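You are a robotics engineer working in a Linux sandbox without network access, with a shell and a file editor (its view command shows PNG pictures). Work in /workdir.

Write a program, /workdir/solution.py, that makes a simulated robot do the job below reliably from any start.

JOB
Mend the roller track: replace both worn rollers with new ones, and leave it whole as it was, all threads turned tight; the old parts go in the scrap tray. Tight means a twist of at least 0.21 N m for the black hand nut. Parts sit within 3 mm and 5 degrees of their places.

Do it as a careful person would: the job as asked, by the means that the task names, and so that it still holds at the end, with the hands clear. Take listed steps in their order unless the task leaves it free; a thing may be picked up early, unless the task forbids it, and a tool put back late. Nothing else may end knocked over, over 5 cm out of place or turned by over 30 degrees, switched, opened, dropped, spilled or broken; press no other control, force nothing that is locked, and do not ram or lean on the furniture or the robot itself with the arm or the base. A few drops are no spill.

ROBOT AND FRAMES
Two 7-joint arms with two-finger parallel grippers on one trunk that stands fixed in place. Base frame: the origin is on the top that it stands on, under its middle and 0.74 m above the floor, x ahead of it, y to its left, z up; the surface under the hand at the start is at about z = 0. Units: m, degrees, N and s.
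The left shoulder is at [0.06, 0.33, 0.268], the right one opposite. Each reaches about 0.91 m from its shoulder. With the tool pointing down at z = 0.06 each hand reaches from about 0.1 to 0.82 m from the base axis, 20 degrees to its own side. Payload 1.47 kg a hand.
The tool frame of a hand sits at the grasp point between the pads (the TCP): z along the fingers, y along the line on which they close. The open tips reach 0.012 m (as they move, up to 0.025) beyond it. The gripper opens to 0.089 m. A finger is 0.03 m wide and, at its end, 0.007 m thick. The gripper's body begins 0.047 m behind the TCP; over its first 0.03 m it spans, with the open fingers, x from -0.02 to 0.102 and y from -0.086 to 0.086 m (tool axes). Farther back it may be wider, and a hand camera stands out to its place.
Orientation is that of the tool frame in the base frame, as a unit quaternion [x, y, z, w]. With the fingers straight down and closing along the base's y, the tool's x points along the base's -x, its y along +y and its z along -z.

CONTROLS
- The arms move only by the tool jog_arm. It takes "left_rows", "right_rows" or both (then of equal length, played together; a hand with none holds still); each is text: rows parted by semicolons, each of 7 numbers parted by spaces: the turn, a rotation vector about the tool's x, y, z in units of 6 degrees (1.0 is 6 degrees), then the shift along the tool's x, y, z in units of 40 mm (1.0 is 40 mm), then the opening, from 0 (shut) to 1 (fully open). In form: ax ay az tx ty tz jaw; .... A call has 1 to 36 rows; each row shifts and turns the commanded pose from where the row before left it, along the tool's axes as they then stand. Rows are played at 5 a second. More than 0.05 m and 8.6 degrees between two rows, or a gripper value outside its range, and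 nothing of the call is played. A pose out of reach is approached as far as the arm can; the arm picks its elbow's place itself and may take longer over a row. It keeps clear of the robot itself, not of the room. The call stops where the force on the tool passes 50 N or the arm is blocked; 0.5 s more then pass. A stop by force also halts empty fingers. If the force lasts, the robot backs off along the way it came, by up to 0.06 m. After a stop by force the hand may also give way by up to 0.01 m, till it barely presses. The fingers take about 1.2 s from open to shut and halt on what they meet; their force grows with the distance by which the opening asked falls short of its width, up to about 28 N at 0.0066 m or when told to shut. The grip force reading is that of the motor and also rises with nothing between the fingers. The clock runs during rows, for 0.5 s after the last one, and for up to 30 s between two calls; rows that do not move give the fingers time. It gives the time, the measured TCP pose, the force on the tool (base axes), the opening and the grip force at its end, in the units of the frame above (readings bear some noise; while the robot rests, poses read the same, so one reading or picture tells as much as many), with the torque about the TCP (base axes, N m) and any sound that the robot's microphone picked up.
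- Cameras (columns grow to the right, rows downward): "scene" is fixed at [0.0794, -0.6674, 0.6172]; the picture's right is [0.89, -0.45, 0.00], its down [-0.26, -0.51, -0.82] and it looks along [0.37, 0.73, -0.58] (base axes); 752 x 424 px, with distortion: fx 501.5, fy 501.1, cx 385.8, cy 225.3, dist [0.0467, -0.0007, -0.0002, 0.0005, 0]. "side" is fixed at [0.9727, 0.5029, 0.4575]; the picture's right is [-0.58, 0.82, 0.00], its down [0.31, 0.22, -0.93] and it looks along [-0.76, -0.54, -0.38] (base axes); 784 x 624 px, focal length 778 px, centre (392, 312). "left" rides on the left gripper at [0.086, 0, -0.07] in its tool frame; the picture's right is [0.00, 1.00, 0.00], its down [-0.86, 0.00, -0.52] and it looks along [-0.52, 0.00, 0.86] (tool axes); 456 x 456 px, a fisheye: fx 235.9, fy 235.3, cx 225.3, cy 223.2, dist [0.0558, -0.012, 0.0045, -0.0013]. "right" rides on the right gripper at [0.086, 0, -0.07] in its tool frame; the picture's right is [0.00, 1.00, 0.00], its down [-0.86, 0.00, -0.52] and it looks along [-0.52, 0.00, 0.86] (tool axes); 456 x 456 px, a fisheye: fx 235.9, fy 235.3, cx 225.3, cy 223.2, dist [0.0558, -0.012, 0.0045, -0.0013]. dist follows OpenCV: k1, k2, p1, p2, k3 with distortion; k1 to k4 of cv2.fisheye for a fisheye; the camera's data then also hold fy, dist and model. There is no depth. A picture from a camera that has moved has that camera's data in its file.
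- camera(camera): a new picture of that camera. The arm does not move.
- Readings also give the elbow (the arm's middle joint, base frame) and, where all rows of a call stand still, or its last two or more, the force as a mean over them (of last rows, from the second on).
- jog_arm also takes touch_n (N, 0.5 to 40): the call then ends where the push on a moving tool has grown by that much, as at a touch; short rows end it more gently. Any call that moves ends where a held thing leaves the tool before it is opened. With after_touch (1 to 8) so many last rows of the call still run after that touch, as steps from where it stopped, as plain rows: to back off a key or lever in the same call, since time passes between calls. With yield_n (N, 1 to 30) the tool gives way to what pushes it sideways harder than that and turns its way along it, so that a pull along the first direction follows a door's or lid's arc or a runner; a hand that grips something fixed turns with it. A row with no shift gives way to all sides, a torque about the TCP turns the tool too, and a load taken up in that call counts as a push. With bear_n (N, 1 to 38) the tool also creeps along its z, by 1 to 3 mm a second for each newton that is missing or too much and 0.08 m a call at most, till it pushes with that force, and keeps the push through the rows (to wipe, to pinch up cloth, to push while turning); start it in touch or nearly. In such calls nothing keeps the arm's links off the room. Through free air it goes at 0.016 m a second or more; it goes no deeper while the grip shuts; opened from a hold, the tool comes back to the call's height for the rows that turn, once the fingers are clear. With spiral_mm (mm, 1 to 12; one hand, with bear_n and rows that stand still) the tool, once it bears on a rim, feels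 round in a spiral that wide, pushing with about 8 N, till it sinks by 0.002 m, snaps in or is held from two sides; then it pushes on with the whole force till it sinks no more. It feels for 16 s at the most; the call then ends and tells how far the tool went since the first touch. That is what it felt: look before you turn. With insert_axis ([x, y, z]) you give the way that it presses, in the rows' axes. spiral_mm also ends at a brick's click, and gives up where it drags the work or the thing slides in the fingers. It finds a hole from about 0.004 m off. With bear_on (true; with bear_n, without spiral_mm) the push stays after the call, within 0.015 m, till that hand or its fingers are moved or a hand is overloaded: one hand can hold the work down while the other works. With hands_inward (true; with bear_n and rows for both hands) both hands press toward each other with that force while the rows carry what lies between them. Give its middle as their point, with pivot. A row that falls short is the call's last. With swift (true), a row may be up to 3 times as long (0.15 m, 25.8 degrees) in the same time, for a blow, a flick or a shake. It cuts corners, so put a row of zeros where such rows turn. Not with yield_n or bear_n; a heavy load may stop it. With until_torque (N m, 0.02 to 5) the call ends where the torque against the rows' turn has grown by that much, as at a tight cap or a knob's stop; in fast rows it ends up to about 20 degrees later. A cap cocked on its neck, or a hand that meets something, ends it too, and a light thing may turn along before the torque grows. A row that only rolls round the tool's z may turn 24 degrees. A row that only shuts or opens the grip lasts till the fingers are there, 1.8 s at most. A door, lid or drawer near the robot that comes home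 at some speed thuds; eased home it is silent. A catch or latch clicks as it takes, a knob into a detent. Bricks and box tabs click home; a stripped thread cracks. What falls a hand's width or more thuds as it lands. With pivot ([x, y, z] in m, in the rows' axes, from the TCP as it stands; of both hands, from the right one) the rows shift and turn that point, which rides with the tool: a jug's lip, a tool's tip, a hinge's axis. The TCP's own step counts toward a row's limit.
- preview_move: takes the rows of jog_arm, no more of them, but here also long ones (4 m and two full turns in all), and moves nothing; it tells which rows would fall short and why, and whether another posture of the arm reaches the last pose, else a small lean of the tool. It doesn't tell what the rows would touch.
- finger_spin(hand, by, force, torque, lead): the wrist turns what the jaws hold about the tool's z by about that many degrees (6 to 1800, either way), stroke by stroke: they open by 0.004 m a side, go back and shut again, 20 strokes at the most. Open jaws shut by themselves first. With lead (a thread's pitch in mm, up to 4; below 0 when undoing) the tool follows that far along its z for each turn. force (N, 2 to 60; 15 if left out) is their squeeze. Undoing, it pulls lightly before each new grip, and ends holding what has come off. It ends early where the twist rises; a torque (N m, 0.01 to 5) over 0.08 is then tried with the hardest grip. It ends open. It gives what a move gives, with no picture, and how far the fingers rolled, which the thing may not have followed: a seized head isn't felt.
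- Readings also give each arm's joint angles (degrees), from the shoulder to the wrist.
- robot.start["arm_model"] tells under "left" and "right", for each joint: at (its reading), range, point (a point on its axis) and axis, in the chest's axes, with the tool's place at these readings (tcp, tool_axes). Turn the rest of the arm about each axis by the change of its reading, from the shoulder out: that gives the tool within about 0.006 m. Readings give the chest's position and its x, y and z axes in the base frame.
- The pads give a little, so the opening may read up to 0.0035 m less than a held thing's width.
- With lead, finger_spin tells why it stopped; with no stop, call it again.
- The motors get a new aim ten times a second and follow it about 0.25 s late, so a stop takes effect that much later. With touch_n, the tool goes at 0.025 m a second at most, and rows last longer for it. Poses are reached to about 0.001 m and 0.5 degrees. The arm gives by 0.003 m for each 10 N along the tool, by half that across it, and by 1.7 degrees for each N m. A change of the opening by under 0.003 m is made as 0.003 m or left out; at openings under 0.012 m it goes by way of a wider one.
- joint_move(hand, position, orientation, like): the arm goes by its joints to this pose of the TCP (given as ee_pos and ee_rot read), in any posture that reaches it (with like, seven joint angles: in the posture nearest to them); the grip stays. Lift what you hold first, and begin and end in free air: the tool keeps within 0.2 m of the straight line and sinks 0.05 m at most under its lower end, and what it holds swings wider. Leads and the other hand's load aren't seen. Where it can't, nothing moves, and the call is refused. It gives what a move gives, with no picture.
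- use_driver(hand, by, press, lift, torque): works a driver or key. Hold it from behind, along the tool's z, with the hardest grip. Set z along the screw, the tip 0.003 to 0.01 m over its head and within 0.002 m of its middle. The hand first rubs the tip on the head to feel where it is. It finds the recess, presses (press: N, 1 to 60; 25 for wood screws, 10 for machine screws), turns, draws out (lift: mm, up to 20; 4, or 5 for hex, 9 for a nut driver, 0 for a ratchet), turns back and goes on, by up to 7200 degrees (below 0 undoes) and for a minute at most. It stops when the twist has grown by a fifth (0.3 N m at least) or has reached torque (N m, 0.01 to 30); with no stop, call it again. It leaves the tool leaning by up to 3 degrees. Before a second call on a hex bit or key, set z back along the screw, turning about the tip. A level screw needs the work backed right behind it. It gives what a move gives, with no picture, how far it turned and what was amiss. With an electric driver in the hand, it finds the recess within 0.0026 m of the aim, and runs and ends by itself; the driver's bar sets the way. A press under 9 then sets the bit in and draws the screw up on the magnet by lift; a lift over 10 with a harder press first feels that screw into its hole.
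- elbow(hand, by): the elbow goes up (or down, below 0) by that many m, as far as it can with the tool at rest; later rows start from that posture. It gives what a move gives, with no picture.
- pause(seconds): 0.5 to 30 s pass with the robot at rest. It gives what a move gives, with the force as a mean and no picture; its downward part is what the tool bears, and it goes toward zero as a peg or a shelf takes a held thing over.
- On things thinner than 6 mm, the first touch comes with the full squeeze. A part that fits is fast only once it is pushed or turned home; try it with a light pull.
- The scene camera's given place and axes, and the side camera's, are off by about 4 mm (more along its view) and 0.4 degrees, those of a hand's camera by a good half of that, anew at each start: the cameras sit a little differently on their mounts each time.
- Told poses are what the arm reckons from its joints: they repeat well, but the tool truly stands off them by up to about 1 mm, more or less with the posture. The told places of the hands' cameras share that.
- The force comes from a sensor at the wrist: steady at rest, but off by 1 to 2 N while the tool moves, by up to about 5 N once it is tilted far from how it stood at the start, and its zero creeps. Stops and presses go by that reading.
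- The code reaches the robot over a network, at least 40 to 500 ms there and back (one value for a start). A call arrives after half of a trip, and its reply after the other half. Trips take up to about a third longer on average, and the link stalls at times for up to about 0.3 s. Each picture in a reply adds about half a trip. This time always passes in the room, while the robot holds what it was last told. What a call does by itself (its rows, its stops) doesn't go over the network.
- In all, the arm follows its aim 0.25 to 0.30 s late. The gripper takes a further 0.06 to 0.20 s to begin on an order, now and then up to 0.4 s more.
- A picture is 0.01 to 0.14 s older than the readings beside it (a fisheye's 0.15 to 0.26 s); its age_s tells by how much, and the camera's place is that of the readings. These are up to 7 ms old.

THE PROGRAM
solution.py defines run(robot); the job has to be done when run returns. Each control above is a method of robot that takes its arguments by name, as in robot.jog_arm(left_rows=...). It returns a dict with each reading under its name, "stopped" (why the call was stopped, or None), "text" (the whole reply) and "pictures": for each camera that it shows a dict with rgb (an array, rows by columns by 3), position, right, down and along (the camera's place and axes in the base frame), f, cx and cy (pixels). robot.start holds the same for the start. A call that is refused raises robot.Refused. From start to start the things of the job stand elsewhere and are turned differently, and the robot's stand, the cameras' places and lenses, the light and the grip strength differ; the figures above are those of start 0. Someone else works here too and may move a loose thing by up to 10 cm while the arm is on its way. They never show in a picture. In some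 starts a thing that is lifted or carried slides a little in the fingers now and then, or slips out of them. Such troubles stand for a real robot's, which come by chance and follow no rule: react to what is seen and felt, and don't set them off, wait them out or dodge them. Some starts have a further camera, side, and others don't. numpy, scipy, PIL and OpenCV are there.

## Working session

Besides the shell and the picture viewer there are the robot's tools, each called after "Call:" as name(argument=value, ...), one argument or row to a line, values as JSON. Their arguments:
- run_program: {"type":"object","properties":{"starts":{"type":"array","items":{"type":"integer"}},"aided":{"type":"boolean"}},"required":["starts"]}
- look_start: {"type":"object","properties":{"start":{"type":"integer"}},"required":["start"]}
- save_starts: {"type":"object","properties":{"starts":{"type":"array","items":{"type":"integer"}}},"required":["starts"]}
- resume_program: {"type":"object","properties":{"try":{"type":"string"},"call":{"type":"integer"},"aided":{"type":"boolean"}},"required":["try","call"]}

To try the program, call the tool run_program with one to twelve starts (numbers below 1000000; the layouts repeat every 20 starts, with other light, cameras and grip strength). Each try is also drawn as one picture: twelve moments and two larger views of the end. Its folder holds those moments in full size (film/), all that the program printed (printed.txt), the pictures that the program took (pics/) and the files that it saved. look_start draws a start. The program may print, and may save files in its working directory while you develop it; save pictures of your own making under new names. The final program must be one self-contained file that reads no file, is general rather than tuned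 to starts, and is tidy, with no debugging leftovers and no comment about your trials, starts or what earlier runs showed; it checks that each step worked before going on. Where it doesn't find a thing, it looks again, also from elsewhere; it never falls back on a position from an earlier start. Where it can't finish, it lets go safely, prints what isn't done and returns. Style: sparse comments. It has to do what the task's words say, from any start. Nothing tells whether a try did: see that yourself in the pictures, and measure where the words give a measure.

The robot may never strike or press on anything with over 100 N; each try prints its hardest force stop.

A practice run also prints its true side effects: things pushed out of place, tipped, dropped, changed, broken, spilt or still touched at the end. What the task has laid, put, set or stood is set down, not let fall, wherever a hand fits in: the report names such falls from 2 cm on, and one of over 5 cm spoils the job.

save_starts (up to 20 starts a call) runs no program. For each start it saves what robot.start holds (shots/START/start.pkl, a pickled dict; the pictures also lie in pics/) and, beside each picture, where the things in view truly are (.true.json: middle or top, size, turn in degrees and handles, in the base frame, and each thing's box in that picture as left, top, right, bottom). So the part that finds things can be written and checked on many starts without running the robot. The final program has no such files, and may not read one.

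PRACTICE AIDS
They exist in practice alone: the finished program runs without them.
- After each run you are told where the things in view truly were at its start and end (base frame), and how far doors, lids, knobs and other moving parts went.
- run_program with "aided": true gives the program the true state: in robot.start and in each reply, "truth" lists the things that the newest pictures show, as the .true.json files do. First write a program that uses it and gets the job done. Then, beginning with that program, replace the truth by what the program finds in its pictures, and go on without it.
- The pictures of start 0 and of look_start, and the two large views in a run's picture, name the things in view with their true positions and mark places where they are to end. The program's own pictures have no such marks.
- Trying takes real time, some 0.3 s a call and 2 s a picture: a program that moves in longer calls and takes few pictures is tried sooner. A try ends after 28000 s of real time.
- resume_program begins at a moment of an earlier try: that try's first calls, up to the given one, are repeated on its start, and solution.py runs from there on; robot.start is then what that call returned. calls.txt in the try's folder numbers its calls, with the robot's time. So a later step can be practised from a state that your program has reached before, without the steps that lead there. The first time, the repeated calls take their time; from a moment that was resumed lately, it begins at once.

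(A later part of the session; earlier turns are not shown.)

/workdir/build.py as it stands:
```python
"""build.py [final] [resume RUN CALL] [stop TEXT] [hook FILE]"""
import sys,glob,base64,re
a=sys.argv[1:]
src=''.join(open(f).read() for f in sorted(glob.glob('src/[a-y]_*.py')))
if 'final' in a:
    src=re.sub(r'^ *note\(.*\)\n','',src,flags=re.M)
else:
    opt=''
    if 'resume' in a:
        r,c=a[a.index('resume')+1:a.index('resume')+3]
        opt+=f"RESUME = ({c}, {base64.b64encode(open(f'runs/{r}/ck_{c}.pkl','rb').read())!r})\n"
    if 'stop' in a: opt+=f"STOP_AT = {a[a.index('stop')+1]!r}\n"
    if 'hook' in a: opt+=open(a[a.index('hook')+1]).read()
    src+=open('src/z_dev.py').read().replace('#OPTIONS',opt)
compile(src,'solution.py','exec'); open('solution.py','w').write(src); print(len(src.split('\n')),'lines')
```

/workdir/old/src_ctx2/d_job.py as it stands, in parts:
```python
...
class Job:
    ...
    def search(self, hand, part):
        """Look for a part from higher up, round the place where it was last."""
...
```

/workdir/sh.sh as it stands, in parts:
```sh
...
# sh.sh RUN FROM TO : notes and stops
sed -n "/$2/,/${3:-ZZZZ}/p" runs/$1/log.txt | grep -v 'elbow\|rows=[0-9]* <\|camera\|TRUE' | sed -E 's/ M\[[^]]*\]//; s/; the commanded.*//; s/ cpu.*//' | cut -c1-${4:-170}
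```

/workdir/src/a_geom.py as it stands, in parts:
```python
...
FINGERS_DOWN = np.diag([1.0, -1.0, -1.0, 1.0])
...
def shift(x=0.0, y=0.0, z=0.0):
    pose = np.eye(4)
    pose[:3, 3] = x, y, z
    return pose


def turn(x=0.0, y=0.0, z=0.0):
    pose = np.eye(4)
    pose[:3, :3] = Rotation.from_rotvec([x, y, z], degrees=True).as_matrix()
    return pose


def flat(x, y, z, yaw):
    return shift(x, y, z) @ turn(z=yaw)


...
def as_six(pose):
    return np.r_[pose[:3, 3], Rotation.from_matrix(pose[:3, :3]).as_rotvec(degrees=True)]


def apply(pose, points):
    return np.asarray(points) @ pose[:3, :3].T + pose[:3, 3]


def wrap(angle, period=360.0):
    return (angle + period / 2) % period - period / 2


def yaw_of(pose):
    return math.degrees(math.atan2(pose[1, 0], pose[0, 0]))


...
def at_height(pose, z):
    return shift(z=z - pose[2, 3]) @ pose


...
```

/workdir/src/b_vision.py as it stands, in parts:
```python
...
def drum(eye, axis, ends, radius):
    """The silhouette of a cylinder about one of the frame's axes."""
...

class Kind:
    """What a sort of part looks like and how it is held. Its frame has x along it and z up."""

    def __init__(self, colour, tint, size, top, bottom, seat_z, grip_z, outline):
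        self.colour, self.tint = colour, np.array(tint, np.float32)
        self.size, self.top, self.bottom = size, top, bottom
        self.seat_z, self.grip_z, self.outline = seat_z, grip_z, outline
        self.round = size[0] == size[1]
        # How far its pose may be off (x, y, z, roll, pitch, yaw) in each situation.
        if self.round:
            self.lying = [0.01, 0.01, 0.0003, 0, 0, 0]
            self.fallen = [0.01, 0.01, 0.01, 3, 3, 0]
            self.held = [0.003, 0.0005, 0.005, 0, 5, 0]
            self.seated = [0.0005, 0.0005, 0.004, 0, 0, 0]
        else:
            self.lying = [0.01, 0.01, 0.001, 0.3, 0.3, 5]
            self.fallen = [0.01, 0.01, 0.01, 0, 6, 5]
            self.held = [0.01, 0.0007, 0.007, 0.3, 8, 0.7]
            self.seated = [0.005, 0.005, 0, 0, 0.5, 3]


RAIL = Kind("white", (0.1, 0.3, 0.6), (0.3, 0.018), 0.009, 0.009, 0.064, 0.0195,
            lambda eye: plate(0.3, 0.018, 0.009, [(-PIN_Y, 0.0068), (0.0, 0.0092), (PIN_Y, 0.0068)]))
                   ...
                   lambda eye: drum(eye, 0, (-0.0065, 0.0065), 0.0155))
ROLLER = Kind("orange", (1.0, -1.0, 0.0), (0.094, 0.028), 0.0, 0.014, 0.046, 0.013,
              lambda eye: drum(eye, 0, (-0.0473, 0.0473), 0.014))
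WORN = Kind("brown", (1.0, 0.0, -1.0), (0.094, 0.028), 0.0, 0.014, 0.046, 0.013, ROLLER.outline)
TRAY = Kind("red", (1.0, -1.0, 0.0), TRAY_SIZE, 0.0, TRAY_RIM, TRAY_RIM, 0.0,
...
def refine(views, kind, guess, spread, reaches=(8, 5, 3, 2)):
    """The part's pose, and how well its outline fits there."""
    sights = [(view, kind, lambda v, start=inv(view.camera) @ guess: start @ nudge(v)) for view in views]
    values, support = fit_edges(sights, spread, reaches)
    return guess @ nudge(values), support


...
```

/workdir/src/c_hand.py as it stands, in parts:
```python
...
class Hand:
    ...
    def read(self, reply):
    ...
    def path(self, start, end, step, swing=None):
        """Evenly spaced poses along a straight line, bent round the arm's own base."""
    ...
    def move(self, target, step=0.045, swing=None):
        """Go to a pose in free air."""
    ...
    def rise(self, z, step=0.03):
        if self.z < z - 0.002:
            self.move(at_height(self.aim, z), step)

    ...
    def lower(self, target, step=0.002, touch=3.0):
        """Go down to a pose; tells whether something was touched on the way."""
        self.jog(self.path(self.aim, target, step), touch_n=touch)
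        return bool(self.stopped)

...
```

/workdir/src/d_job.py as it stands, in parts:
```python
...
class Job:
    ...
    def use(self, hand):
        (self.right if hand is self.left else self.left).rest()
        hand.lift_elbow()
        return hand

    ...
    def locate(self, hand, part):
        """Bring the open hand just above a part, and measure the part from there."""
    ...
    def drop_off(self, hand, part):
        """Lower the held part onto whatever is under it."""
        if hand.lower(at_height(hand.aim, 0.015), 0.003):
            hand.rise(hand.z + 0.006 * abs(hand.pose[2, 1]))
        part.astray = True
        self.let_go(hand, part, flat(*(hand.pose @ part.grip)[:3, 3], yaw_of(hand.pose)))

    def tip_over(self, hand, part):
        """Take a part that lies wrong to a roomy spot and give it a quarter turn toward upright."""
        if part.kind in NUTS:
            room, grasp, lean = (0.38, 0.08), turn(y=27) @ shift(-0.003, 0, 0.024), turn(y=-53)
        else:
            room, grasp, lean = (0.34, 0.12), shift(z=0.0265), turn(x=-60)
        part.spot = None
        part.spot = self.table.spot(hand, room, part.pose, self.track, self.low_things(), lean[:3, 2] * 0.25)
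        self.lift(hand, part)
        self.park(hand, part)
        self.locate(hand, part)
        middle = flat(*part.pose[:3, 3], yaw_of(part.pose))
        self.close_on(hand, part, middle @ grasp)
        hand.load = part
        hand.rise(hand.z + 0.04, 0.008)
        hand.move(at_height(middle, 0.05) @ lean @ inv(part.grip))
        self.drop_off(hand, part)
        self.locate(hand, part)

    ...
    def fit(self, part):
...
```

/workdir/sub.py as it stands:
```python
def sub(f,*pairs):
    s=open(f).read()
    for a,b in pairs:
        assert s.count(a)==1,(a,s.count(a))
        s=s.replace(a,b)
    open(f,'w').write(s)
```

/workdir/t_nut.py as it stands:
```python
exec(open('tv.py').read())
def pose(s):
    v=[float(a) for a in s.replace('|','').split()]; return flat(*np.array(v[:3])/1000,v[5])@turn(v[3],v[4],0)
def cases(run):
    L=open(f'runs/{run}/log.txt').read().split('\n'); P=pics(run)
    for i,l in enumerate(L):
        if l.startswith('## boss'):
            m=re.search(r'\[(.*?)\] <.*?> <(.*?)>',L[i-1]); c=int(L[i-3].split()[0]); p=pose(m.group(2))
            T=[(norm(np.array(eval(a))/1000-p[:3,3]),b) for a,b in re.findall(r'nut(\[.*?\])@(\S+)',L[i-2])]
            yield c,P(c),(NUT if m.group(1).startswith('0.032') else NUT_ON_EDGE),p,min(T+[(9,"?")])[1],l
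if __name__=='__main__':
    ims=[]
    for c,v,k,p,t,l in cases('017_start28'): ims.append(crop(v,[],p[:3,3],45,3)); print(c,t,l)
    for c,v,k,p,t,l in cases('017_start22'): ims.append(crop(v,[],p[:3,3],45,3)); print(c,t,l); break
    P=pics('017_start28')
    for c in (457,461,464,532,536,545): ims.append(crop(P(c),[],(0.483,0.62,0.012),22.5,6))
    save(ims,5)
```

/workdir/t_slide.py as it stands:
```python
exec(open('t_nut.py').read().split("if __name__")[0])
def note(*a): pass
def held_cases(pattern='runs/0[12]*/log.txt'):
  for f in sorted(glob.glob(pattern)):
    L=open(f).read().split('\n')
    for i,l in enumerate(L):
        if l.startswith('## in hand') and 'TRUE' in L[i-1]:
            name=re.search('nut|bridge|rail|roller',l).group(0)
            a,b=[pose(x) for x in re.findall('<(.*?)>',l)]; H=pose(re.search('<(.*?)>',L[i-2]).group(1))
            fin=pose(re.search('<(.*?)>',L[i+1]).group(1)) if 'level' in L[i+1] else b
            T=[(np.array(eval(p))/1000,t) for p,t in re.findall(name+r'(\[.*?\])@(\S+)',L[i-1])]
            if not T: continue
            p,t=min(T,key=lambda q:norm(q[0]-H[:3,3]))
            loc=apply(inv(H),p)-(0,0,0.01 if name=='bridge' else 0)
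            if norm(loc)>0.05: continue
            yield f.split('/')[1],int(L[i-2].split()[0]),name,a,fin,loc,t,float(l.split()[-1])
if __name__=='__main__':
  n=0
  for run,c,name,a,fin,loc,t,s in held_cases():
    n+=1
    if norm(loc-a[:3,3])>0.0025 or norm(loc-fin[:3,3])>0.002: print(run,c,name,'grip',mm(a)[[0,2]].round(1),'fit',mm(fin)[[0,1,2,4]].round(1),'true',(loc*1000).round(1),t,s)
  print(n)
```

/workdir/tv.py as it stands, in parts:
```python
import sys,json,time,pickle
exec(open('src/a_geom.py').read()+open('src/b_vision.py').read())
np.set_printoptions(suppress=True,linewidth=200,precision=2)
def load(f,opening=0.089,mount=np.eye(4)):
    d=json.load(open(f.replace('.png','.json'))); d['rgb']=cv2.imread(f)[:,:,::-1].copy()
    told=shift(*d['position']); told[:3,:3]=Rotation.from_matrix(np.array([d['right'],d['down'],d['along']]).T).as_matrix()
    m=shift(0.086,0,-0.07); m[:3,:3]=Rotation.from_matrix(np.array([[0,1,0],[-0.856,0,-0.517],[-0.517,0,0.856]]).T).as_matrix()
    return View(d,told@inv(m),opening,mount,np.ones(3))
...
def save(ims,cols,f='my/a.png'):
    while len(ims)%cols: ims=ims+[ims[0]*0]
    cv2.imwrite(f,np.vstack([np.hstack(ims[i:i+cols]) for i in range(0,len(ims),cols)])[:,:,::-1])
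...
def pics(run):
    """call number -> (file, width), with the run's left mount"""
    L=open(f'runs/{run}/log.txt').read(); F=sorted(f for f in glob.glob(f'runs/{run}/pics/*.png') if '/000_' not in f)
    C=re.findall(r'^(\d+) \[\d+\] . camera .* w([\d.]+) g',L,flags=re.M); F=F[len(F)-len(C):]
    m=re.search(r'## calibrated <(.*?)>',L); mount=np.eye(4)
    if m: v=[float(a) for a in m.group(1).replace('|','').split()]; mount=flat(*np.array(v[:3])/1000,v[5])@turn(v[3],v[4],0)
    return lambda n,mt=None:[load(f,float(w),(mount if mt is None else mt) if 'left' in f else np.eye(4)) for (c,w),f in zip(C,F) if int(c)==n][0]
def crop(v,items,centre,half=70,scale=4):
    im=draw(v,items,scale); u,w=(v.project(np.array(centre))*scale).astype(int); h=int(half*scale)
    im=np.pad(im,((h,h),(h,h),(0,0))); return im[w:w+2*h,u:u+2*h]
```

```bash
cd /workdir && sed -i "s/if l.startswith('## in hand') and 'TRUE' in L\[i-1\]:/if l.startswith('## in hand') and 'TRUE' in L[i-1] and l.count('<')==2:/" t_slide.py && python3 t_slide.py | cut -c1-150 | tail -50
```

```text
011_start1 307 bridge grip [  0.3 -21.3] fit [  0.7  -0.6 -23.7   0. ] true [  0.3  -0.3 -23.8] -90/0 1.0
011_start16 202 roller grip [  0.1 -12.2] fit [ -9.1   0.3 -14.7  -3. ] true [  0.5   0.  -12.3] -89/90 0.746
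011_start16 213 roller grip [ -9.1 -14.7] fit [-10.7   0.1 -14.6  -7. ] true [  0.5   0.1 -11.3] -87/98 0.73
011_start16 264 rail grip [ -0.3 -20. ] fit [ -1.3   0.  -22.4   0.1] true [ -0.9   0.4 -22.4] -90/0 1.0
011_start18 288 bridge grip [ -0.4 -21.2] fit [ -0.7   0.3 -24.2   0. ] true [ -0.5   0.2 -24.6] -90/0 0.91
011_start4 227 rail grip [  0.1 -19.1] fit [ -0.5   0.1 -21.7  -0.2] true [  0.2  -0.2 -21.7] -90/0 0.987
012_start23 85 bridge grip [  1.  -21.3] fit [  0.7  -0.1 -25.6   0.5] true [  1.5  -0.  -25.7] -90/0 0.978
012_start23 103 bridge grip [  0.8 -21. ] fit [  1.2  -0.1 -25.4   0.1] true [  2.   -0.3 -25.4] -90/0 0.944
012_start31 131 bridge grip [  0.1 -21. ] fit [  0.4  -0.4 -25.9   0.7] true [  0.3  -0.5 -25.3] -140/0 0.9
013_start12 87 bridge grip [ -0.4 -21.8] fit [ -1.4   0.3 -25.3   0.4] true [ -0.6  -1.1 -24.4] -170/0 0.911
013_start12 127 rail grip [  0.8 -19.4] fit [  1.1   0.2 -23.4  -0.1] true [  1.8  -0.3 -23.2] -60/0 1.0
013_start23 59 nut grip [  0.6 -20.3] fit [ -0.5  -0.5 -20.7   3. ] true [  0.3   0.2 -16.2] 124/180 0.767
013_start23 380 nut grip [  0.1 -19.8] fit [ -2.9  -0.4 -23.6   2. ] true [ -3.2   0.3 -19.3] 163/179 0.781
013_start23 411 nut grip [ -0.5 -19.6] fit [  0.   -0.4 -20.7   2.8] true [  0.6   0.3 -16.3] 116/180 0.733
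013_start23 436 nut grip [ -0.4 -20. ] fit [  0.1  -0.2 -19.7   1.3] true [  0.7  -0.1 -15.6] -10/180 0.758
013_start23 461 nut grip [ -0.3 -19.7] fit [ -0.4  -0.2 -19.8   2. ] true [  0.   -0.4 -15.3] -124/179 0.774
013_start23 489 nut grip [  0.1 -19.9] fit [ -0.3  -0.3 -19.6   1.5] true [ -0.5  -0.1 -14.9] 5/180 0.806
013_start23 514 nut grip [ -0.5 -20.4] fit [ -0.6  -0.2 -20.3   2.4] true [  0.4   0.5 -15.3] -161/180 0.667
013_start27 223 roller grip [  0.  -12.8] fit [  3.6  -0.2 -12.2   1.4] true [  1.4  -0.8 -13.8] -90/90 0.656
013_start27 471 nut grip [  0.1 -19.3] fit [  2.8  -0.1 -24.    2.2] true [  4.6   0.1 -22.3] -93/0 0.917
013_start31 206 roller grip [ -0.3 -13.4] fit [  1.9  -0.2 -12.7   1.2] true [ -0.4   0.5 -13.4] -90/89 0.803
016_start12 62 nut grip [  0.2 -15.3] fit [  0.3  -0.2 -15.6  -1.6] true [ -2.6  -0.4 -15.2] 131/90 0.867
016_start22 62 nut grip [ -0.4 -14.7] fit [ -0.6  -0.3 -14.7   0. ] true [ -3.   -0.2 -14.6] 90/90 0.833
016_start30 62 nut grip [  0.6 -16. ] fit [ -0.5  -0.9 -16.7  -1.5] true [ -1.9  -0.9 -17. ] -120/90 0.9
017_start12 126 bridge grip [  0.5 -21. ] fit [  0.3  -0.1 -25.6   0.2] true [ -1.1  -0.1 -25.3] 30/0 1.0
017_start12 236 roller grip [ -5.3 -12.7] fit [ -4.4   0.2 -12.7   0. ] true [ -6.5   0.1 -13.6] -89/90 0.667
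017_start12 358 nut grip [ -0.1 -19.8] fit [  0.2   0.3 -19.1   0.2] true [ -1.7  -0.2 -19.7] -142/1 0.909
017_start26 387 nut grip [  0.  -14.6] fit [  0.4   0.1 -14.6   0. ] true [ -1.9  -0.5 -15.1] -110/90 0.833
017_start28 62 nut grip [  0.  -15.1] fit [  0.5  -0.2 -15.1   0. ] true [ -1.5   0.1 -16.2] 90/90 0.833
017_start28 102 nut grip [ -0.2 -21.3] fit [ -0.5  -0.2 -22.4   3.4] true [  1.    0.4 -19.3] 110/180 0.9
017_start28 141 bridge grip [ -0.2 -21.9] fit [  0.3  -0.2 -21.9   0. ] true [  0.8   0.9 -20. ] -130/0 0.933
017_start28 162 rail grip [  0.3 -19.8] fit [  0.2  -0.6 -22.3   0. ] true [  0.    0.5 -22.6] -90/0 0.955
017_start28 275 roller grip [  0.  -12.3] fit [  1.6  -0.4 -12.3   0. ] true [ -0.2  -1.  -13.7] -90/90 0.855
017_start28 378 nut grip [  0.3 -15.1] fit [  0.7  -0.4 -15.1   0. ] true [ -1.3  -0.6 -15.7] 80/91 0.871
017_start28 439 nut grip [ -0.1 -19.9] fit [  0.3  -0.1 -20.3   3.7] true [  1.   -0.2 -18. ] 158/180 0.8
017_start28 514 nut grip [ -0.3 -14.1] fit [ -2.2  -0.1 -13.2  -2.8] true [  1.2  -0.  -12.9] -90/90 0.8
017_start28 564 nut grip [ -0.3 -20.9] fit [ -0.8   0.  -20.8   2.4] true [ -0.4  -0.7 -15.1] -117/180 0.733
017_start28 594 nut grip [  0.3 -20.3] fit [  0.    0.4 -20.2   2. ] true [  0.6  -0.3 -17.6] 53/179 0.933
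017_start28 623 nut grip [  0.5 -13.8] fit [ -1.    0.3 -15.1  -1.8] true [ -2.6  -0.9 -14.8] -10/90 0.867
018_start1 191 bridge grip [  0.2 -21.2] fit [  0.5   0.2 -24.5   0.3] true [  0.5  -0.5 -43.8] -10/180 0.989
018_start13 104 bridge grip [  0.3 -21.1] fit [  0.2   0.1 -21.1   0. ] true [  0.1   0.1 -18.7] -150/1 0.878
018_start3 213 roller grip [  0.4 -12.9] fit [ -8.4   0.  -15.4  -3.1] true [  0.2  -0.6 -12.4] -90/90 0.774
018_start3 225 roller grip [ -8.4 -15.4] fit [-10.4  -0.1 -15.5  -8.5] true [  0.8  -0.4 -11.1] -90/92 0.738
018_start3 242 roller grip [-10.4 -15.5] fit [  0.    0.3 -10.2 -12.8] true [  0.2   0.2 -10.4] -140/94 0.906
018_start3 300 roller grip [ -0.8 -13. ] fit [  2.1   0.4 -12.5   1.4] true [ -0.8  -0.4 -13.4] -88/90 0.745
019_start9 288 rail grip [  0.  -19.3] fit [ -3.1   0.3 -19.3   0. ] true [  0.3  -0.4 -18.5] 110/91 1.0
021_start0 291 rail grip [ -0.4 -18.8] fit [  0.6   0.  -18.8   0. ] true [ -1.4   0.1 -18.6] 110/90 0.967
021_start0 326 rail grip [ -0.6 -19.2] fit [ -3.3   0.  -19.2   0. ] true [ -0.7   0.3 -18.4] 110/90 1.0
021_start0 361 rail grip [  0.4 -19.7] fit [ -2.9  -0.1 -19.7   0. ] true [  0.3  -0.1 -18.6] 110/91 1.0
330
```

```bash
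cd /workdir && cat > t_s2.py <<'E'
exec(open('t_slide.py').read().split("if __name__=='__main__':\n  n=0")[0])
ims=[]
for run,c,name,a,fin,loc,t,s in held_cases():
    if (run,c) in (('011_start16',202),('018_start3',213),('013_start27',223),('018_start3',300)):
        v=pics(run)(c); H=v.tool@FINGERS_DOWN
        ims.append(crop(v,[(ROLLER,H@a)],(H@a)[:3,3]+0.02*H[:3,0],110,2)); 
        p,s0=refine([v],ROLLER,H@a,ROLLER.held); print(run,c,mm(inv(H)@p),s0)
        ims.append(crop(v,[(ROLLER,H@fin)],(H@a)[:3,3]+0.02*H[:3,0],110,2))
save(ims[::2]+ims[1::2],4)
E
python3 t_s2.py
```

```text
011_start16 202 [  1.71   0.28 -12.43  -0.02   0.11   0.5 ] 0.6721311475409836
013_start27 223 [  5.77  -0.02 -12.62   0.03   1.69   0.11] 0.6440677966101694
018_start3 213 [  1.99   0.05 -13.47  -0.02   0.12  -0.2 ] 0.6557377049180327
018_start3 300 [  2.96   0.16 -13.22  -0.03   1.36  -0.16] 0.6349206349206349
```

View /workdir/my/a.png

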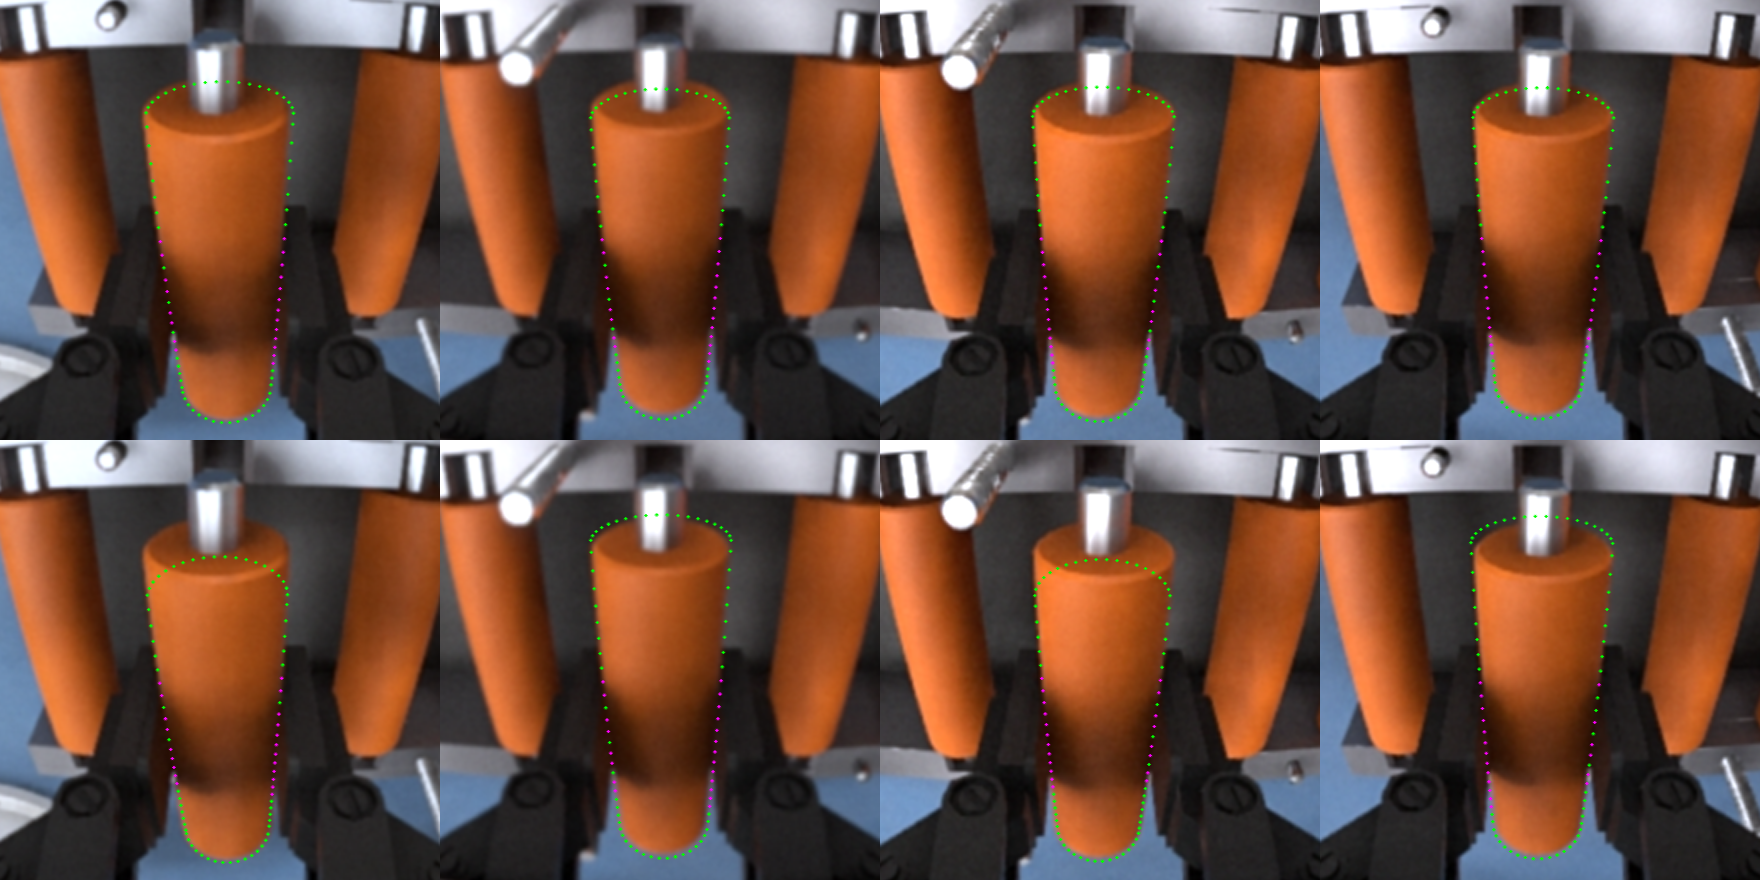

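```bash
cd /workdir && cat > t_s3.py <<'E'
exec(open('t_slide.py').read().split("if __name__=='__main__':\n  n=0")[0])
import os
if not os.path.exists('my/rollers.pkl'):
    C=[]; cache={}
    for run,c,name,a,fin,loc,t,s in held_cases():
        if name=='roller' and norm(a[:3,3]-(0,0,-0.013))<0.002 and norm(loc-a[:3,3])<0.003:
            try:
                cache.setdefault(run,pics(run)); C.append((run,c,cache[run](c).__dict__,a,loc))
            except Exception as e: pass
    pickle.dump(C,open('my/rollers.pkl','wb'))
C=[]
for run,c,d,a,loc in pickle.load(open('my/rollers.pkl','rb')):
    v=object.__new__(View); v.__dict__=d; C.append((run,c,v,a,loc))
print(len(C))
def in_hand(view,kind,held):
    pose, support = refine([view], kind, held, kind.held)
    if support < 0.65:
        fits = [refine([view], kind, held @ shift(z=-0.006) @ turn(y=pitch), kind.held) for pitch in (0, -7, 7)]
        pose, support = max(fits + [(pose, support + 0.1)], key=lambda fit: fit[1])
    slide = as_six(inv(held) @ pose)
    if not kind.round and slide[2] > -0.0015 and abs(slide[4]) < 1.2:
        pose, support = refine([view], kind, held, np.multiply(kind.held, (1, 1, 0, 0, 0, 1)))
    return (pose if support>0.45 else held),support
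base=ROLLER.outline
def nopin(eye,w=0.006):
    o=base(eye); return o[(np.abs(o[:,1])>w)|(o[:,0]*eye[0]<0)]
def test(label):
    for pert in (np.eye(4),shift(z=0.004),turn(y=5)@shift(0.002,0,0.003)):
        E=[];S=[]
        for run,c,v,a,loc in C:
            H=v.tool@FINGERS_DOWN; p,s=in_hand(v,ROLLER,H@a@pert); E.append(mm(inv(H@a)@p)[[0,2,4]]); S.append(s)
        E=np.array(E); print(label,'mean',E.mean(0),'sd',E.std(0),'max',np.abs(E).max(0),'support',np.percentile(S,[0,50]).round(2))
if __name__=='__main__':
    test('old  ')
    ROLLER.outline=nopin; test('nopin')
    ROLLER.held=[0.002,0.0007,0.005,0.3,4,0.7]; test('tight')
E
python3 t_s3.py
```

```text
42
old   mean [ 1.74 -0.25  0.02] sd [0.98 0.81 0.34] max [4.06 3.62 1.64] support [0.65 0.7 ]
old   mean [ 3.21 -0.09  0.7 ] sd [2.3  0.96 0.78] max [8.29 3.35 2.45] support [0.65 0.71]
old   mean [ 1.75 -0.46  0.18] sd [2.17 0.89 0.71] max [8.18 3.48 2.55] support [0.65 0.71]
nopin mean [ 1.51 -0.25 -0.01] sd [0.7  0.71 0.11] max [2.69 2.79 0.64] support [0.68 0.83]
nopin mean [ 0.21 -0.93 -0.35] sd [0.82 0.68 0.36] max [1.97 3.5  1.24] support [0.65 0.71]
nopin mean [ 1.34 -0.59  0.07] sd [0.85 0.73 0.43] max [3.13 3.38 1.  ] support [0.65 0.91]
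tight mean [ 1.55 -0.19 -0.02] sd [0.62 0.72 0.18] max [2.5  3.4  0.89] support [0.67 0.87]
tight mean [ 0.29 -0.9  -0.32] sd [0.82 0.67 0.37] max [2.61 3.37 1.06] support [0.65 0.72]
tight mean [ 0.94 -0.73 -0.04] sd [0.95 0.6  0.34] max [2.84 2.92 0.77] support [0.65 0.8 ]
```

```bash
cd /workdir && cat > t_s4.py <<'E'
exec(open('t_s3.py').read().split("if __name__=='__main__':\n    test")[0])
print('true-grip',np.mean([loc-a[:3,3] for _,_,_,a,loc in C],0)*1000,np.std([loc-a[:3,3] for _,_,_,a,loc in C],0)*1000)
ims=[]
for run,c,v,a,loc in C[::7]:
    H=v.tool@FINGERS_DOWN; ims.append(crop(v,[(ROLLER,H@a)],apply(H@a,(0.047,0,0)),42,5))
save(ims,3)
E
python3 t_s4.py
```

```text
42
true-grip [ 0.24 -0.35 -0.  ] [0.7  0.43 0.44]
```

View /workdir/my/a.png

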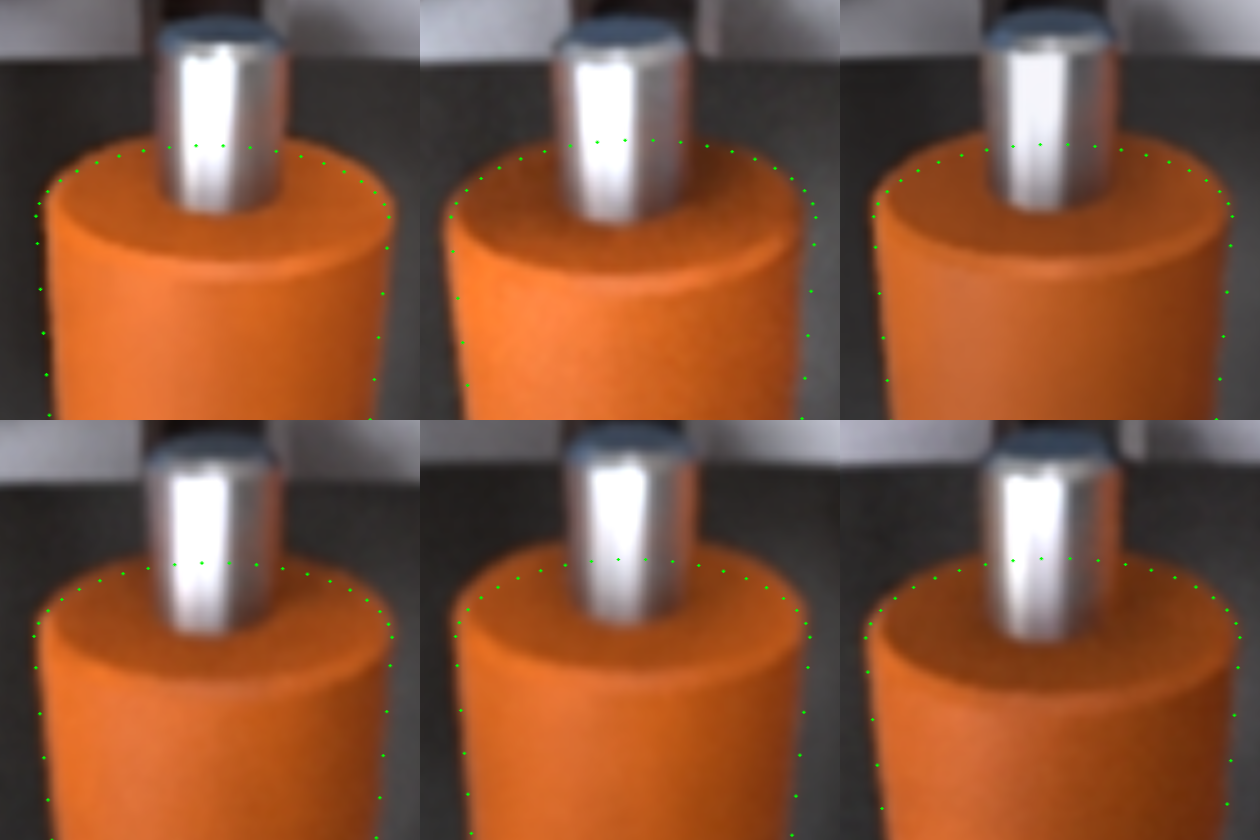

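```bash
cd /workdir && cat > t_s4.py <<'E'
exec(open('t_s3.py').read().split("if __name__=='__main__':\n    test")[0])
for L in (0.048,0.0485,0.049):
    base=lambda eye: drum(eye,0,(-L,L),0.014)
    ROLLER.outline=nopin
    ROLLER.held=[0.002,0.0007,0.005,0.3,3,0.7]; test(str(L))
E
python3 t_s4.py
```

```text
42
0.048 mean [ 1.4  -0.66 -0.16] sd [1.37 1.   0.31] max [3.68 3.58 1.2 ] support [0.66 0.72]
0.048 mean [ 0.55 -1.05 -0.38] sd [0.59 0.73 0.28] max [1.45 3.63 1.4 ] support [0.68 0.81]
0.048 mean [ 1.77 -0.67 -0.01] sd [0.45 0.64 0.27] max [2.56 3.1  0.59] support [0.66 0.71]
0.0485 mean [ 1.51 -0.79 -0.25] sd [1.72 1.12 0.37] max [3.6  3.73 1.08] support [0.6  0.71]
0.0485 mean [ 0.22 -1.33 -0.62] sd [0.85 0.76 0.33] max [1.63 4.12 1.43] support [0.69 0.78]
0.0485 mean [ 1.84 -0.85 -0.07] sd [0.66 0.66 0.3 ] max [2.43 3.29 0.74] support [0.67 0.71]
0.049 mean [ 1.79 -0.8  -0.29] sd [1.79 1.11 0.43] max [4.02 3.91 1.5 ] support [0.6 0.7]
0.049 mean [ 0.48 -1.41 -0.69] sd [0.74 0.74 0.38] max [1.7  4.39 1.7 ] support [0.69 0.72]
0.049 mean [ 2.13 -0.96 -0.1 ] sd [0.45 0.64 0.29] max [2.77 3.36 0.75] support [0.66 0.71]
```

```bash
cd /workdir && cat > t_s4.py <<'E'
exec(open('t_s3.py').read().split("if __name__=='__main__':\n    test")[0])
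for ends,held in (((-0.0473,0.0473),[0,0.0007,0.005,0,0,0.7]),((-0.046,0.0485),[0,0.0007,0.005,0,0,0.7]),((-0.046,0.0485),[0.001,0.0007,0.005,0,3,0.7])):
    base=lambda eye: drum(eye,0,ends,0.014)
    ROLLER.outline=nopin
    ROLLER.held=held; test(str(ends))
E
python3 t_s4.py
```

```text
42
(-0.0473, 0.0473) mean [-0.   -0.86  0.  ] sd [0.   1.11 0.  ] max [0.   4.31 0.  ] support [0.56 0.77]
(-0.0473, 0.0473) mean [-0.   -1.46  0.  ] sd [0.   0.72 0.  ] max [0.   4.28 0.  ] support [0.75 0.85]
(-0.0473, 0.0473) mean [ 1.58  0.66 -1.33] sd [0.04 1.78 2.05] max [1.69 6.25 5.  ] support [0.65 0.75]
(-0.046, 0.0485) mean [-0.   -0.15 -0.  ] sd [0.   0.68 0.  ] max [0.  3.4 0. ] support [0.65 0.87]
(-0.046, 0.0485) mean [-0.   -0.51  0.  ] sd [0.   0.76 0.  ] max [0.   3.37 0.  ] support [0.74 0.91]
(-0.046, 0.0485) mean [ 1.68 -1.1   2.33] sd [0.11 2.31 3.4 ] max [1.85 5.78 5.  ] support [0.63 0.66]
(-0.046, 0.0485) mean [ 0.34 -0.14 -0.02] sd [0.59 0.65 0.1 ] max [1.94 3.17 0.58] support [0.68 0.91]
(-0.046, 0.0485) mean [-0.01 -0.6   0.03] sd [0.3  0.67 0.3 ] max [0.59 3.33 0.65] support [0.69 0.88]
(-0.046, 0.0485) mean [ 1.7  -0.04  0.55] sd [0.08 0.63 0.25] max [2.05 2.61 1.14] support [0.65 0.7 ]
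```

```bash
cd /workdir && cat > t_s4.py <<'E'
exec(open('t_s3.py').read().split("if __name__=='__main__':\n    test")[0])
old=ROLLER.outline
def mk(d,L=0.0473):
    def f(eye):
        near=np.sign(eye[0]); o=drum(eye,0,np.array((-L,L))+d*near,0.014)
        return o[(np.abs(o[:,1])>0.006)|(o[:,0]*near<0)]
    return f
ROLLER.held=[0.001,0.0007,0.005,0,3,0.7]; ROLLER.outline=mk(0.0012)
for run,c,v,a,loc in C:
    H=v.tool@FINGERS_DOWN; p,s=in_hand(v,ROLLER,H@a); e=mm(inv(H@a)@p)
    if abs(e[2])>1: print(run,c,e,s,(loc-a[:3,3])*1000)
# locate and seat views
Lc=[]
for f in sorted(glob.glob('runs/01[1-8]*/log.txt')):
    L=open(f).read().split('\n'); P=None
    for i,l in enumerate(L):
        if (l.startswith('## locate') or l.startswith('## seated')) and 'new roller' in l and 'TRUE' in L[i-1] and float(l.split()[-1])>0.7:
            T=[(np.array(eval(p))/1000,float(t)) for p,t in re.findall(r'roller(\[.*?\])@(-?\d+)',L[i-1])]
            H=pose(re.search('<(.*?)>',L[i-2]).group(1)); p,t=min(T,key=lambda q:norm(q[0][:2]-H[:2,3]))
            if norm(p[:2]-H[:2,3])>0.01: continue
            P=P or pics(f.split('/')[1]); yaw=yaw_of(H)+wrap(t+90-yaw_of(H),180)
            try: Lc.append((l[3:9],P(int(L[i-2].split()[0])),flat(*p,yaw)))
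            except Exception: pass
for name,o in (('old',old),('nopin',mk(0)),('0.0006',mk(0.0006)),('0.0012',mk(0.0012))):
    ROLLER.outline=o
    for w,sp in (('locate',ROLLER.lying),('seated',ROLLER.seated)):
        R=[(mm(inv(T)@p)[[0,1,2,5]],s) for k,v,T in Lc if k==w for p,s in [refine([v],ROLLER,T@shift(0.002,0.001),sp)]]
        E=np.array([r[0] for r in R]); print(name,w,len(R),E.mean(0),E.std(0),np.abs(E).max(0),np.percentile([r[1] for r in R],[0,50]).round(2))
E
python3 t_s4.py
```

```text
42
017_start28 275 [-0.17 -0.04 -1.52  0.   -0.25 -0.1 ] 0.7090909090909091 [-0.22 -1.   -1.4 ]
021_start0 218 [-0.35 -2.86 -2.92  0.   -0.32 -0.5 ] 0.7 [-0.64 -0.04  0.6 ]
021_start0 242 [-0.53 -2.84 -3.2   0.   -0.63 -0.4 ] 0.7333333333333333 [-0.3  0.1 -0.3]
old locate 62 [-0.15  0.19 -0.03 -0.07] [0.59 0.5  0.17 0.32] [1.57 1.55 0.48 0.69] [0.77 0.82]
old seated 39 [0.03 0.23 0.   0.11] [0.59 0.49 0.   0.27] [1.31 1.2  0.   0.59] [0.76 0.77]
nopin locate 62 [-0.13  0.19 -0.02 -0.07] [0.58 0.5  0.16 0.32] [1.57 1.55 0.5  0.69] [0.83 0.88]
nopin seated 39 [0.04 0.23 0.   0.11] [0.58 0.49 0.   0.26] [1.31 1.19 0.   0.59] [0.82 0.83]
0.0006 locate 62 [-0.74  0.19 -0.02 -0.07] [0.57 0.5  0.15 0.33] [2.21 1.54 0.41 0.69] [0.83 0.88]
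0.0006 seated 39 [-0.56  0.22  0.    0.11] [0.58 0.49 0.   0.26] [1.9  1.19 0.   0.59] [0.82 0.83]
0.0012 locate 62 [-1.35  0.19 -0.03 -0.07] [0.55 0.5  0.15 0.32] [2.76 1.54 0.41 0.69] [0.83 0.88]
0.0012 seated 39 [-1.15  0.22  0.    0.11] [0.58 0.49 0.   0.26] [2.51 1.19 0.   0.59] [0.82 0.83]
```

```bash
cd /workdir && cat > t_s4.py <<'E'
exec(open('t_s3.py').read().split("if __name__=='__main__':\n    test")[0])
C=[c for c in C if not c[0].startswith('02')]
def mk(d,L=0.0473):
    def f(eye):
        near=np.sign(eye[0]); o=drum(eye,0,np.array((-L,L))+d*near,0.014)
        return o[(np.abs(o[:,1])>0.006)|(o[:,0]*near<0)]
    return f
ROLLER.outline=mk(0)
for held in ([0,0.0007,0.005,0,2,0.7],[0,0.0007,0.005,0,4,0.7],[0.0003,0.0007,0.005,0,4,0.7]):
    ROLLER.held=held; test(str(held))
E
python3 t_s4.py
```

```text
42
[0, 0.0007, 0.005, 0, 2, 0.7] mean [-0.   -0.14 -0.  ] sd [0.   0.49 0.1 ] max [0.   2.21 0.46] support [0.51 0.66]
[0, 0.0007, 0.005, 0, 2, 0.7] mean [-0.   -1.   -0.34] sd [0.   0.35 0.34] max [0.   2.21 0.99] support [0.75 0.85]
[0, 0.0007, 0.005, 0, 2, 0.7] mean [ 1.98 -0.31  0.39] sd [0.03 0.37 0.26] max [2.04 1.37 0.95] support [0.68 0.73]
[0, 0.0007, 0.005, 0, 4, 0.7] mean [ 0.   -0.14 -0.  ] sd [0.  0.5 0.1] max [0.   2.23 0.48] support [0.51 0.66]
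[0, 0.0007, 0.005, 0, 4, 0.7] mean [ 0.   -0.99 -0.35] sd [0.   0.35 0.36] max [0.   2.17 1.05] support [0.75 0.85]
[0, 0.0007, 0.005, 0, 4, 0.7] mean [ 2.   -0.14  0.22] sd [0.03 0.37 0.27] max [2.06 1.22 0.78] support [0.67 0.73]
[0.0003, 0.0007, 0.005, 0, 4, 0.7] mean [ 0.64 -0.13 -0.  ] sd [0.21 0.46 0.1 ] max [0.91 2.04 0.49] support [0.62 0.89]
[0.0003, 0.0007, 0.005, 0, 4, 0.7] mean [ 0.13 -0.92 -0.33] sd [0.09 0.36 0.34] max [0.29 1.93 1.04] support [0.78 0.83]
[0.0003, 0.0007, 0.005, 0, 4, 0.7] mean [ 1.78 -0.15  0.16] sd [0.12 0.37 0.27] max [2.02 1.11 0.66] support [0.67 0.79]
```

```bash
cd /workdir && python3 - <<'E'
from sub import sub
sub('src/b_vision.py',
('''class Kind:''','''def roller_outline(eye):
    """The axle hides the middle of the near end."""
    outline = drum(eye, 0, (-0.0473, 0.0473), 0.014)
    return outline[(np.abs(outline[:, 1]) > 0.006) | (outline[:, 0] * eye[0] < 0)]


class Kind:'''),
('''0.046, 0.013,
              lambda eye: drum(eye, 0, (-0.0473, 0.0473), 0.014))''','''0.046, 0.013, roller_outline)'''),
('ROLLER.outline)','roller_outline)'),
('self.held = [0.01, 0.0007, 0.007, 0.3, 8, 0.7]','''self.held = [0.01, 0.0007, 0.007, 0.3, 8, 0.7] if top else [0.0003, 0.0007, 0.005, 0, 4, 0.7]'''))
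sub('src/d_job.py',('shift(z=0.0265), turn(x=-60)','shift(z=0.028), turn(x=-57)'),
('''        if hand.lower(at_height(hand.aim, 0.015), 0.003):
            hand.rise(hand.z + 0.006 * abs(hand.pose[2, 1]))
''','''        if hand.lower(at_height(hand.aim, 0.015), 0.003):
            hand.move(shift(z=0.002) @ hand.aim)
'''))
E
python3 build.py resume 021_start0 274 stop 'fit the bridge'; ls runs/021_start0/ck_274.pkl; head -3 runs/021_start0/calls.txt; wc -l runs/021_start0/calls.txt
```

```text
1245 lines
runs/021_start0/ck_274.pkl
1 1.1 s jog_arm
2 6.7 s jog_arm
3 7.6 s elbow
574 runs/021_start0/calls.txt
```

```bash
cd /workdir && python3 - <<'E'
from sub import sub
sub('src/b_vision.py',(' if top else [0.0003, 0.0007, 0.005, 0, 4, 0.7]',''),
('WORN = Kind(','ROLLER.held = [0.0003, 0.0007, 0.005, 0, 4, 0.7]\nWORN = Kind('))
sub('src/d_job.py',('''        if hand.lower(at_height(hand.aim, 0.015), 0.003):
            hand.move(shift(z=0.002) @ hand.aim)
''','''        hand.lower(at_height(hand.aim, 0.015), 0.003)
'''))
E
cat > hook_roll.py <<'E'
def hook(job):
    hand = job.left; part = job.rails[0]; job.use(hand); job.locate(hand, part)
    for _ in range(5):
        k = part.kind; job.tip_over(hand, part); note('ROLLED', k is RAIL, part.kind is RAIL)
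    raise SystemExit
E
python3 build.py resume 021_start0 274 hook hook_roll.py
```

```text
1249 lines
```

Call:
resume_program(
  try="021_start0",
  call=274,
  aided=true,
)

```text
start 0: the program ran to its end; ended at 1035 s after 178 calls; force stops 0; side effects: none; picture: runs/022_start0/film.png
truly, at the start (base frame, m): orange roller middle [0.33, 0.18, 0.046], turned -90.0 degrees; orange roller middle [0.437, 0.354, 0.025], turned -120.0 degrees; orange roller middle [0.33, 0.076, 0.046], turned -90.0 degrees; orange roller middle [0.407, 0.302, 0.025], turned -120.0 degrees; orange roller middle [0.33, -0.028, 0.046], turned -90.0 degrees; orange roller middle [0.33, -0.08, 0.046], turned -90.0 degrees; white guide rail middle [0.271, 0.05, 0.064], turned -90.0 degrees; white guide rail middle [0.389, 0.05, 0.064], turned -90.0 degrees; yellow sensor bridge middle [0.33, 0.05, 0.089], turned -90.0 degrees; black hand nut middle [0.271, 0.05, 0.094], turned -90.0 degrees; black hand nut middle [0.389, 0.05, 0.094], turned -90.0 degrees; worn roller middle [0.33, 0.128, 0.046], turned -90.0 degrees; worn roller middle [0.33, 0.024, 0.046], turned -90.0 degrees; scrap top [0.247, -0.226, 0.004], turned -85.0 degrees; leaflet middle [0.614, -0.054, 0.133], turned -88.0 degrees; scrap tray middle [0.247, -0.226, 0.018], turned -85.0 degrees
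truly, at the end (base frame, m): orange roller middle [0.33, 0.18, 0.046], turned -90.0 degrees; orange roller middle [0.33, 0.024, 0.046], turned -90.0 degrees; orange roller middle [0.33, 0.076, 0.046], turned -90.0 degrees; orange roller middle [0.33, 0.128, 0.046], turned -90.0 degrees; orange roller middle [0.33, -0.028, 0.046], turned -90.0 degrees; orange roller middle [0.33, -0.08, 0.046], turned -90.0 degrees; white guide rail middle [0.582, 0.423, 0.009], turned 109.0 degrees; white guide rail middle [0.389, 0.05, 0.064], turned -90.0 degrees; yellow sensor bridge middle [0.395, 0.634, 0.016], turned -150.0 degrees; black hand nut middle [0.335, 0.439, 0.009], turned -100.0 degrees; black hand nut middle [0.424, 0.424, 0.009], turned -21.0 degrees; worn roller middle [0.25, -0.253, 0.018], turned -85.0 degrees; worn roller middle [0.245, -0.199, 0.018], turned -85.0 degrees; scrap top [0.247, -0.226, 0.004], turned -85.0 degrees; roller cradle middle [0.422, 0.327, 0.014], turned -120.0 degrees
```

```bash
cd /workdir && grep -E 'ROLLED|\| -5[5-8]\.|END|Error|Trouble' runs/022_start0/log.txt | sed -E 's/ M\[[^]]*\]//; s/; the commanded.*//' | cut -c1-150 | head -40
```

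```text
305 [811] l jog_ar ft_rows=8 <568.4 415.1 65.7 | -57.3 -0.1 110.6> F[-0.7, 0.5, -1.6] w0.018 g28 q[ 35 147  83]  
306 [814] l jog_ar ft_rows=17,touch_n=3.0 <568.5 415.0 29.1 | -57.2 -0.1 110.6> F[-0.6, 0.6, 0.1] w0.018 g28 q[ 43 143  84] stopped in row 14 (left ha
307 [816] l jog_ar ft_rows=1 <570.1 415.5 31.6 | -57.4 -0.1 110.6> F[0.5, 1.1, 3.3] w0.0291 g0 q[ 43 143  84]  
308 [816] l jog_ar ft_rows=2 <536.6 402.7 50.7 | -57.1 -0.1 110.5> F[-0.8, 0.6, -0.3] w0.0296 g0 q[ 38 151  85]  
309 [817] l jog_ar ft_rows=1 <538.6 404.2 52.7 | -57.2 -0.1 110.6> F[-0.9, 0.3, -0.2] w0.0296 g0 q[ 37 151  85]  
310 [819] l jog_ar ft_rows=4 <538.1 404.0 155.1 | -57.5 0.1 110.6> F[-0.9, 0.5, -0.2] w0.0888 g0 q[ 12 158  80]  
## ROLLED False False
339 [862] l jog_ar ft_rows=8 <567.7 417.8 66.2 | -57.0 -0.1 109.8> F[-0.6, 0.1, -1.5] w0.018 g28 q[ 55 137 -21]  
340 [865] l jog_ar ft_rows=17,touch_n=3.0 <567.8 417.5 29.3 | -56.9 -0.1 109.8> F[-1.1, 0.5, 0.2] w0.018 g28 q[ 60 135 -21] stopped in row 14 (left ha
341 [867] l jog_ar ft_rows=1 <568.6 418.0 31.0 | -57.0 -0.0 109.9> F[0.6, 1.1, 3.3] w0.0291 g0 q[ 60 135 -21]  
342 [868] l jog_ar ft_rows=2 <535.2 406.7 50.4 | -56.9 -0.1 109.8> F[-0.8, 0.5, -0.2] w0.0296 g0 q[ 56 143 -22]  
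343 [869] l jog_ar ft_rows=4 <534.7 406.5 155.1 | -56.8 0.0 109.8> F[-0.9, 0.5, -0.1] w0.0888 g0 q[ 42 143 -20]  
## ROLLED False True
372 [911] l jog_ar ft_rows=8 <567.5 417.4 66.4 | -57.1 0.2 109.7> F[-0.5, 0.1, -1.0] w0.018 g28 q[ 63 138  -8]  
373 [915] l jog_ar ft_rows=17,touch_n=3.0 <567.7 417.5 28.9 | -57.0 0.2 109.7> F[-1.1, 0.1, 0.2] w0.018 g28 q[ 68 136  -8] stopped in row 15 (left han
374 [916] l jog_ar ft_rows=1 <568.2 417.2 30.9 | -57.1 0.2 109.7> F[1.0, 1.6, 3.3] w0.0291 g0 q[ 68 136  -8]  
375 [917] l jog_ar ft_rows=2 <535.9 405.6 51.2 | -56.9 0.1 109.8> F[-0.8, 0.3, -0.3] w0.0296 g0 q[ 64 143  -9]  
376 [918] l jog_ar ft_rows=4 <536.2 405.6 153.9 | -56.9 0.1 109.8> F[-0.8, 0.7, -0.1] w0.0888 g0 q[ 50 145  -6]  
## ROLLED True False
408 [963] l jog_ar ft_rows=8 <570.5 412.4 65.8 | -56.9 -0.1 110.1> F[-0.7, 0.1, -1.6] w0.018 g28 q[ 65 137  -6]  
409 [966] l jog_ar ft_rows=17,touch_n=3.0 <571.2 411.4 29.2 | -56.9 0.1 110.1> F[-1.1, 0.1, -0.1] w0.018 g28 q[ 70 135  -6] stopped in row 15 (left ha
410 [967] l jog_ar ft_rows=1 <571.3 411.9 31.1 | -57.1 0.3 110.1> F[1.2, 0.5, 3.4] w0.0291 g0 q[ 70 135  -6]  
411 [968] l jog_ar ft_rows=2 <538.6 400.4 50.3 | -57.0 0.2 110.1> F[-0.8, 0.5, -0.1] w0.0296 g0 q[ 66 142  -6]  
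412 [970] l jog_ar ft_rows=4 <539.4 400.3 154.8 | -56.9 0.1 110.1> F[-0.9, 0.4, -0.4] w0.0888 g0 q[ 51 144  -4]  
## ROLLED False True
441 [1012] l jog_ar ft_rows=8 <568.5 418.2 65.9 | -56.8 -0.1 109.7> F[-0.7, 0.7, -2.2] w0.018 g28 q[ 63 138  -8]  
442 [1016] l jog_ar ft_rows=17,touch_n=3.0 <568.1 418.3 29.1 | -56.6 -0.1 109.8> F[-0.8, -0.1, 0.0] w0.018 g28 q[ 68 136  -9] stopped in row 15 (left 
443 [1017] l jog_ar ft_rows=1 <568.8 418.7 30.8 | -56.9 0.2 109.8> F[1.4, 0.9, 3.4] w0.0291 g0 q[ 68 136  -9]  
444 [1018] l jog_ar ft_rows=2 <536.2 407.3 50.8 | -56.6 -0.0 109.7> F[-0.6, 0.4, -0.1] w0.0296 g0 q[ 64 143  -9]  
445 [1020] l jog_ar ft_rows=4 <536.2 406.7 154.6 | -56.6 -0.0 109.7> F[-0.5, 0.3, -0.4] w0.0888 g0 q[ 49 145  -7]  
## ROLLED True False
## END [fit the near rail]
```

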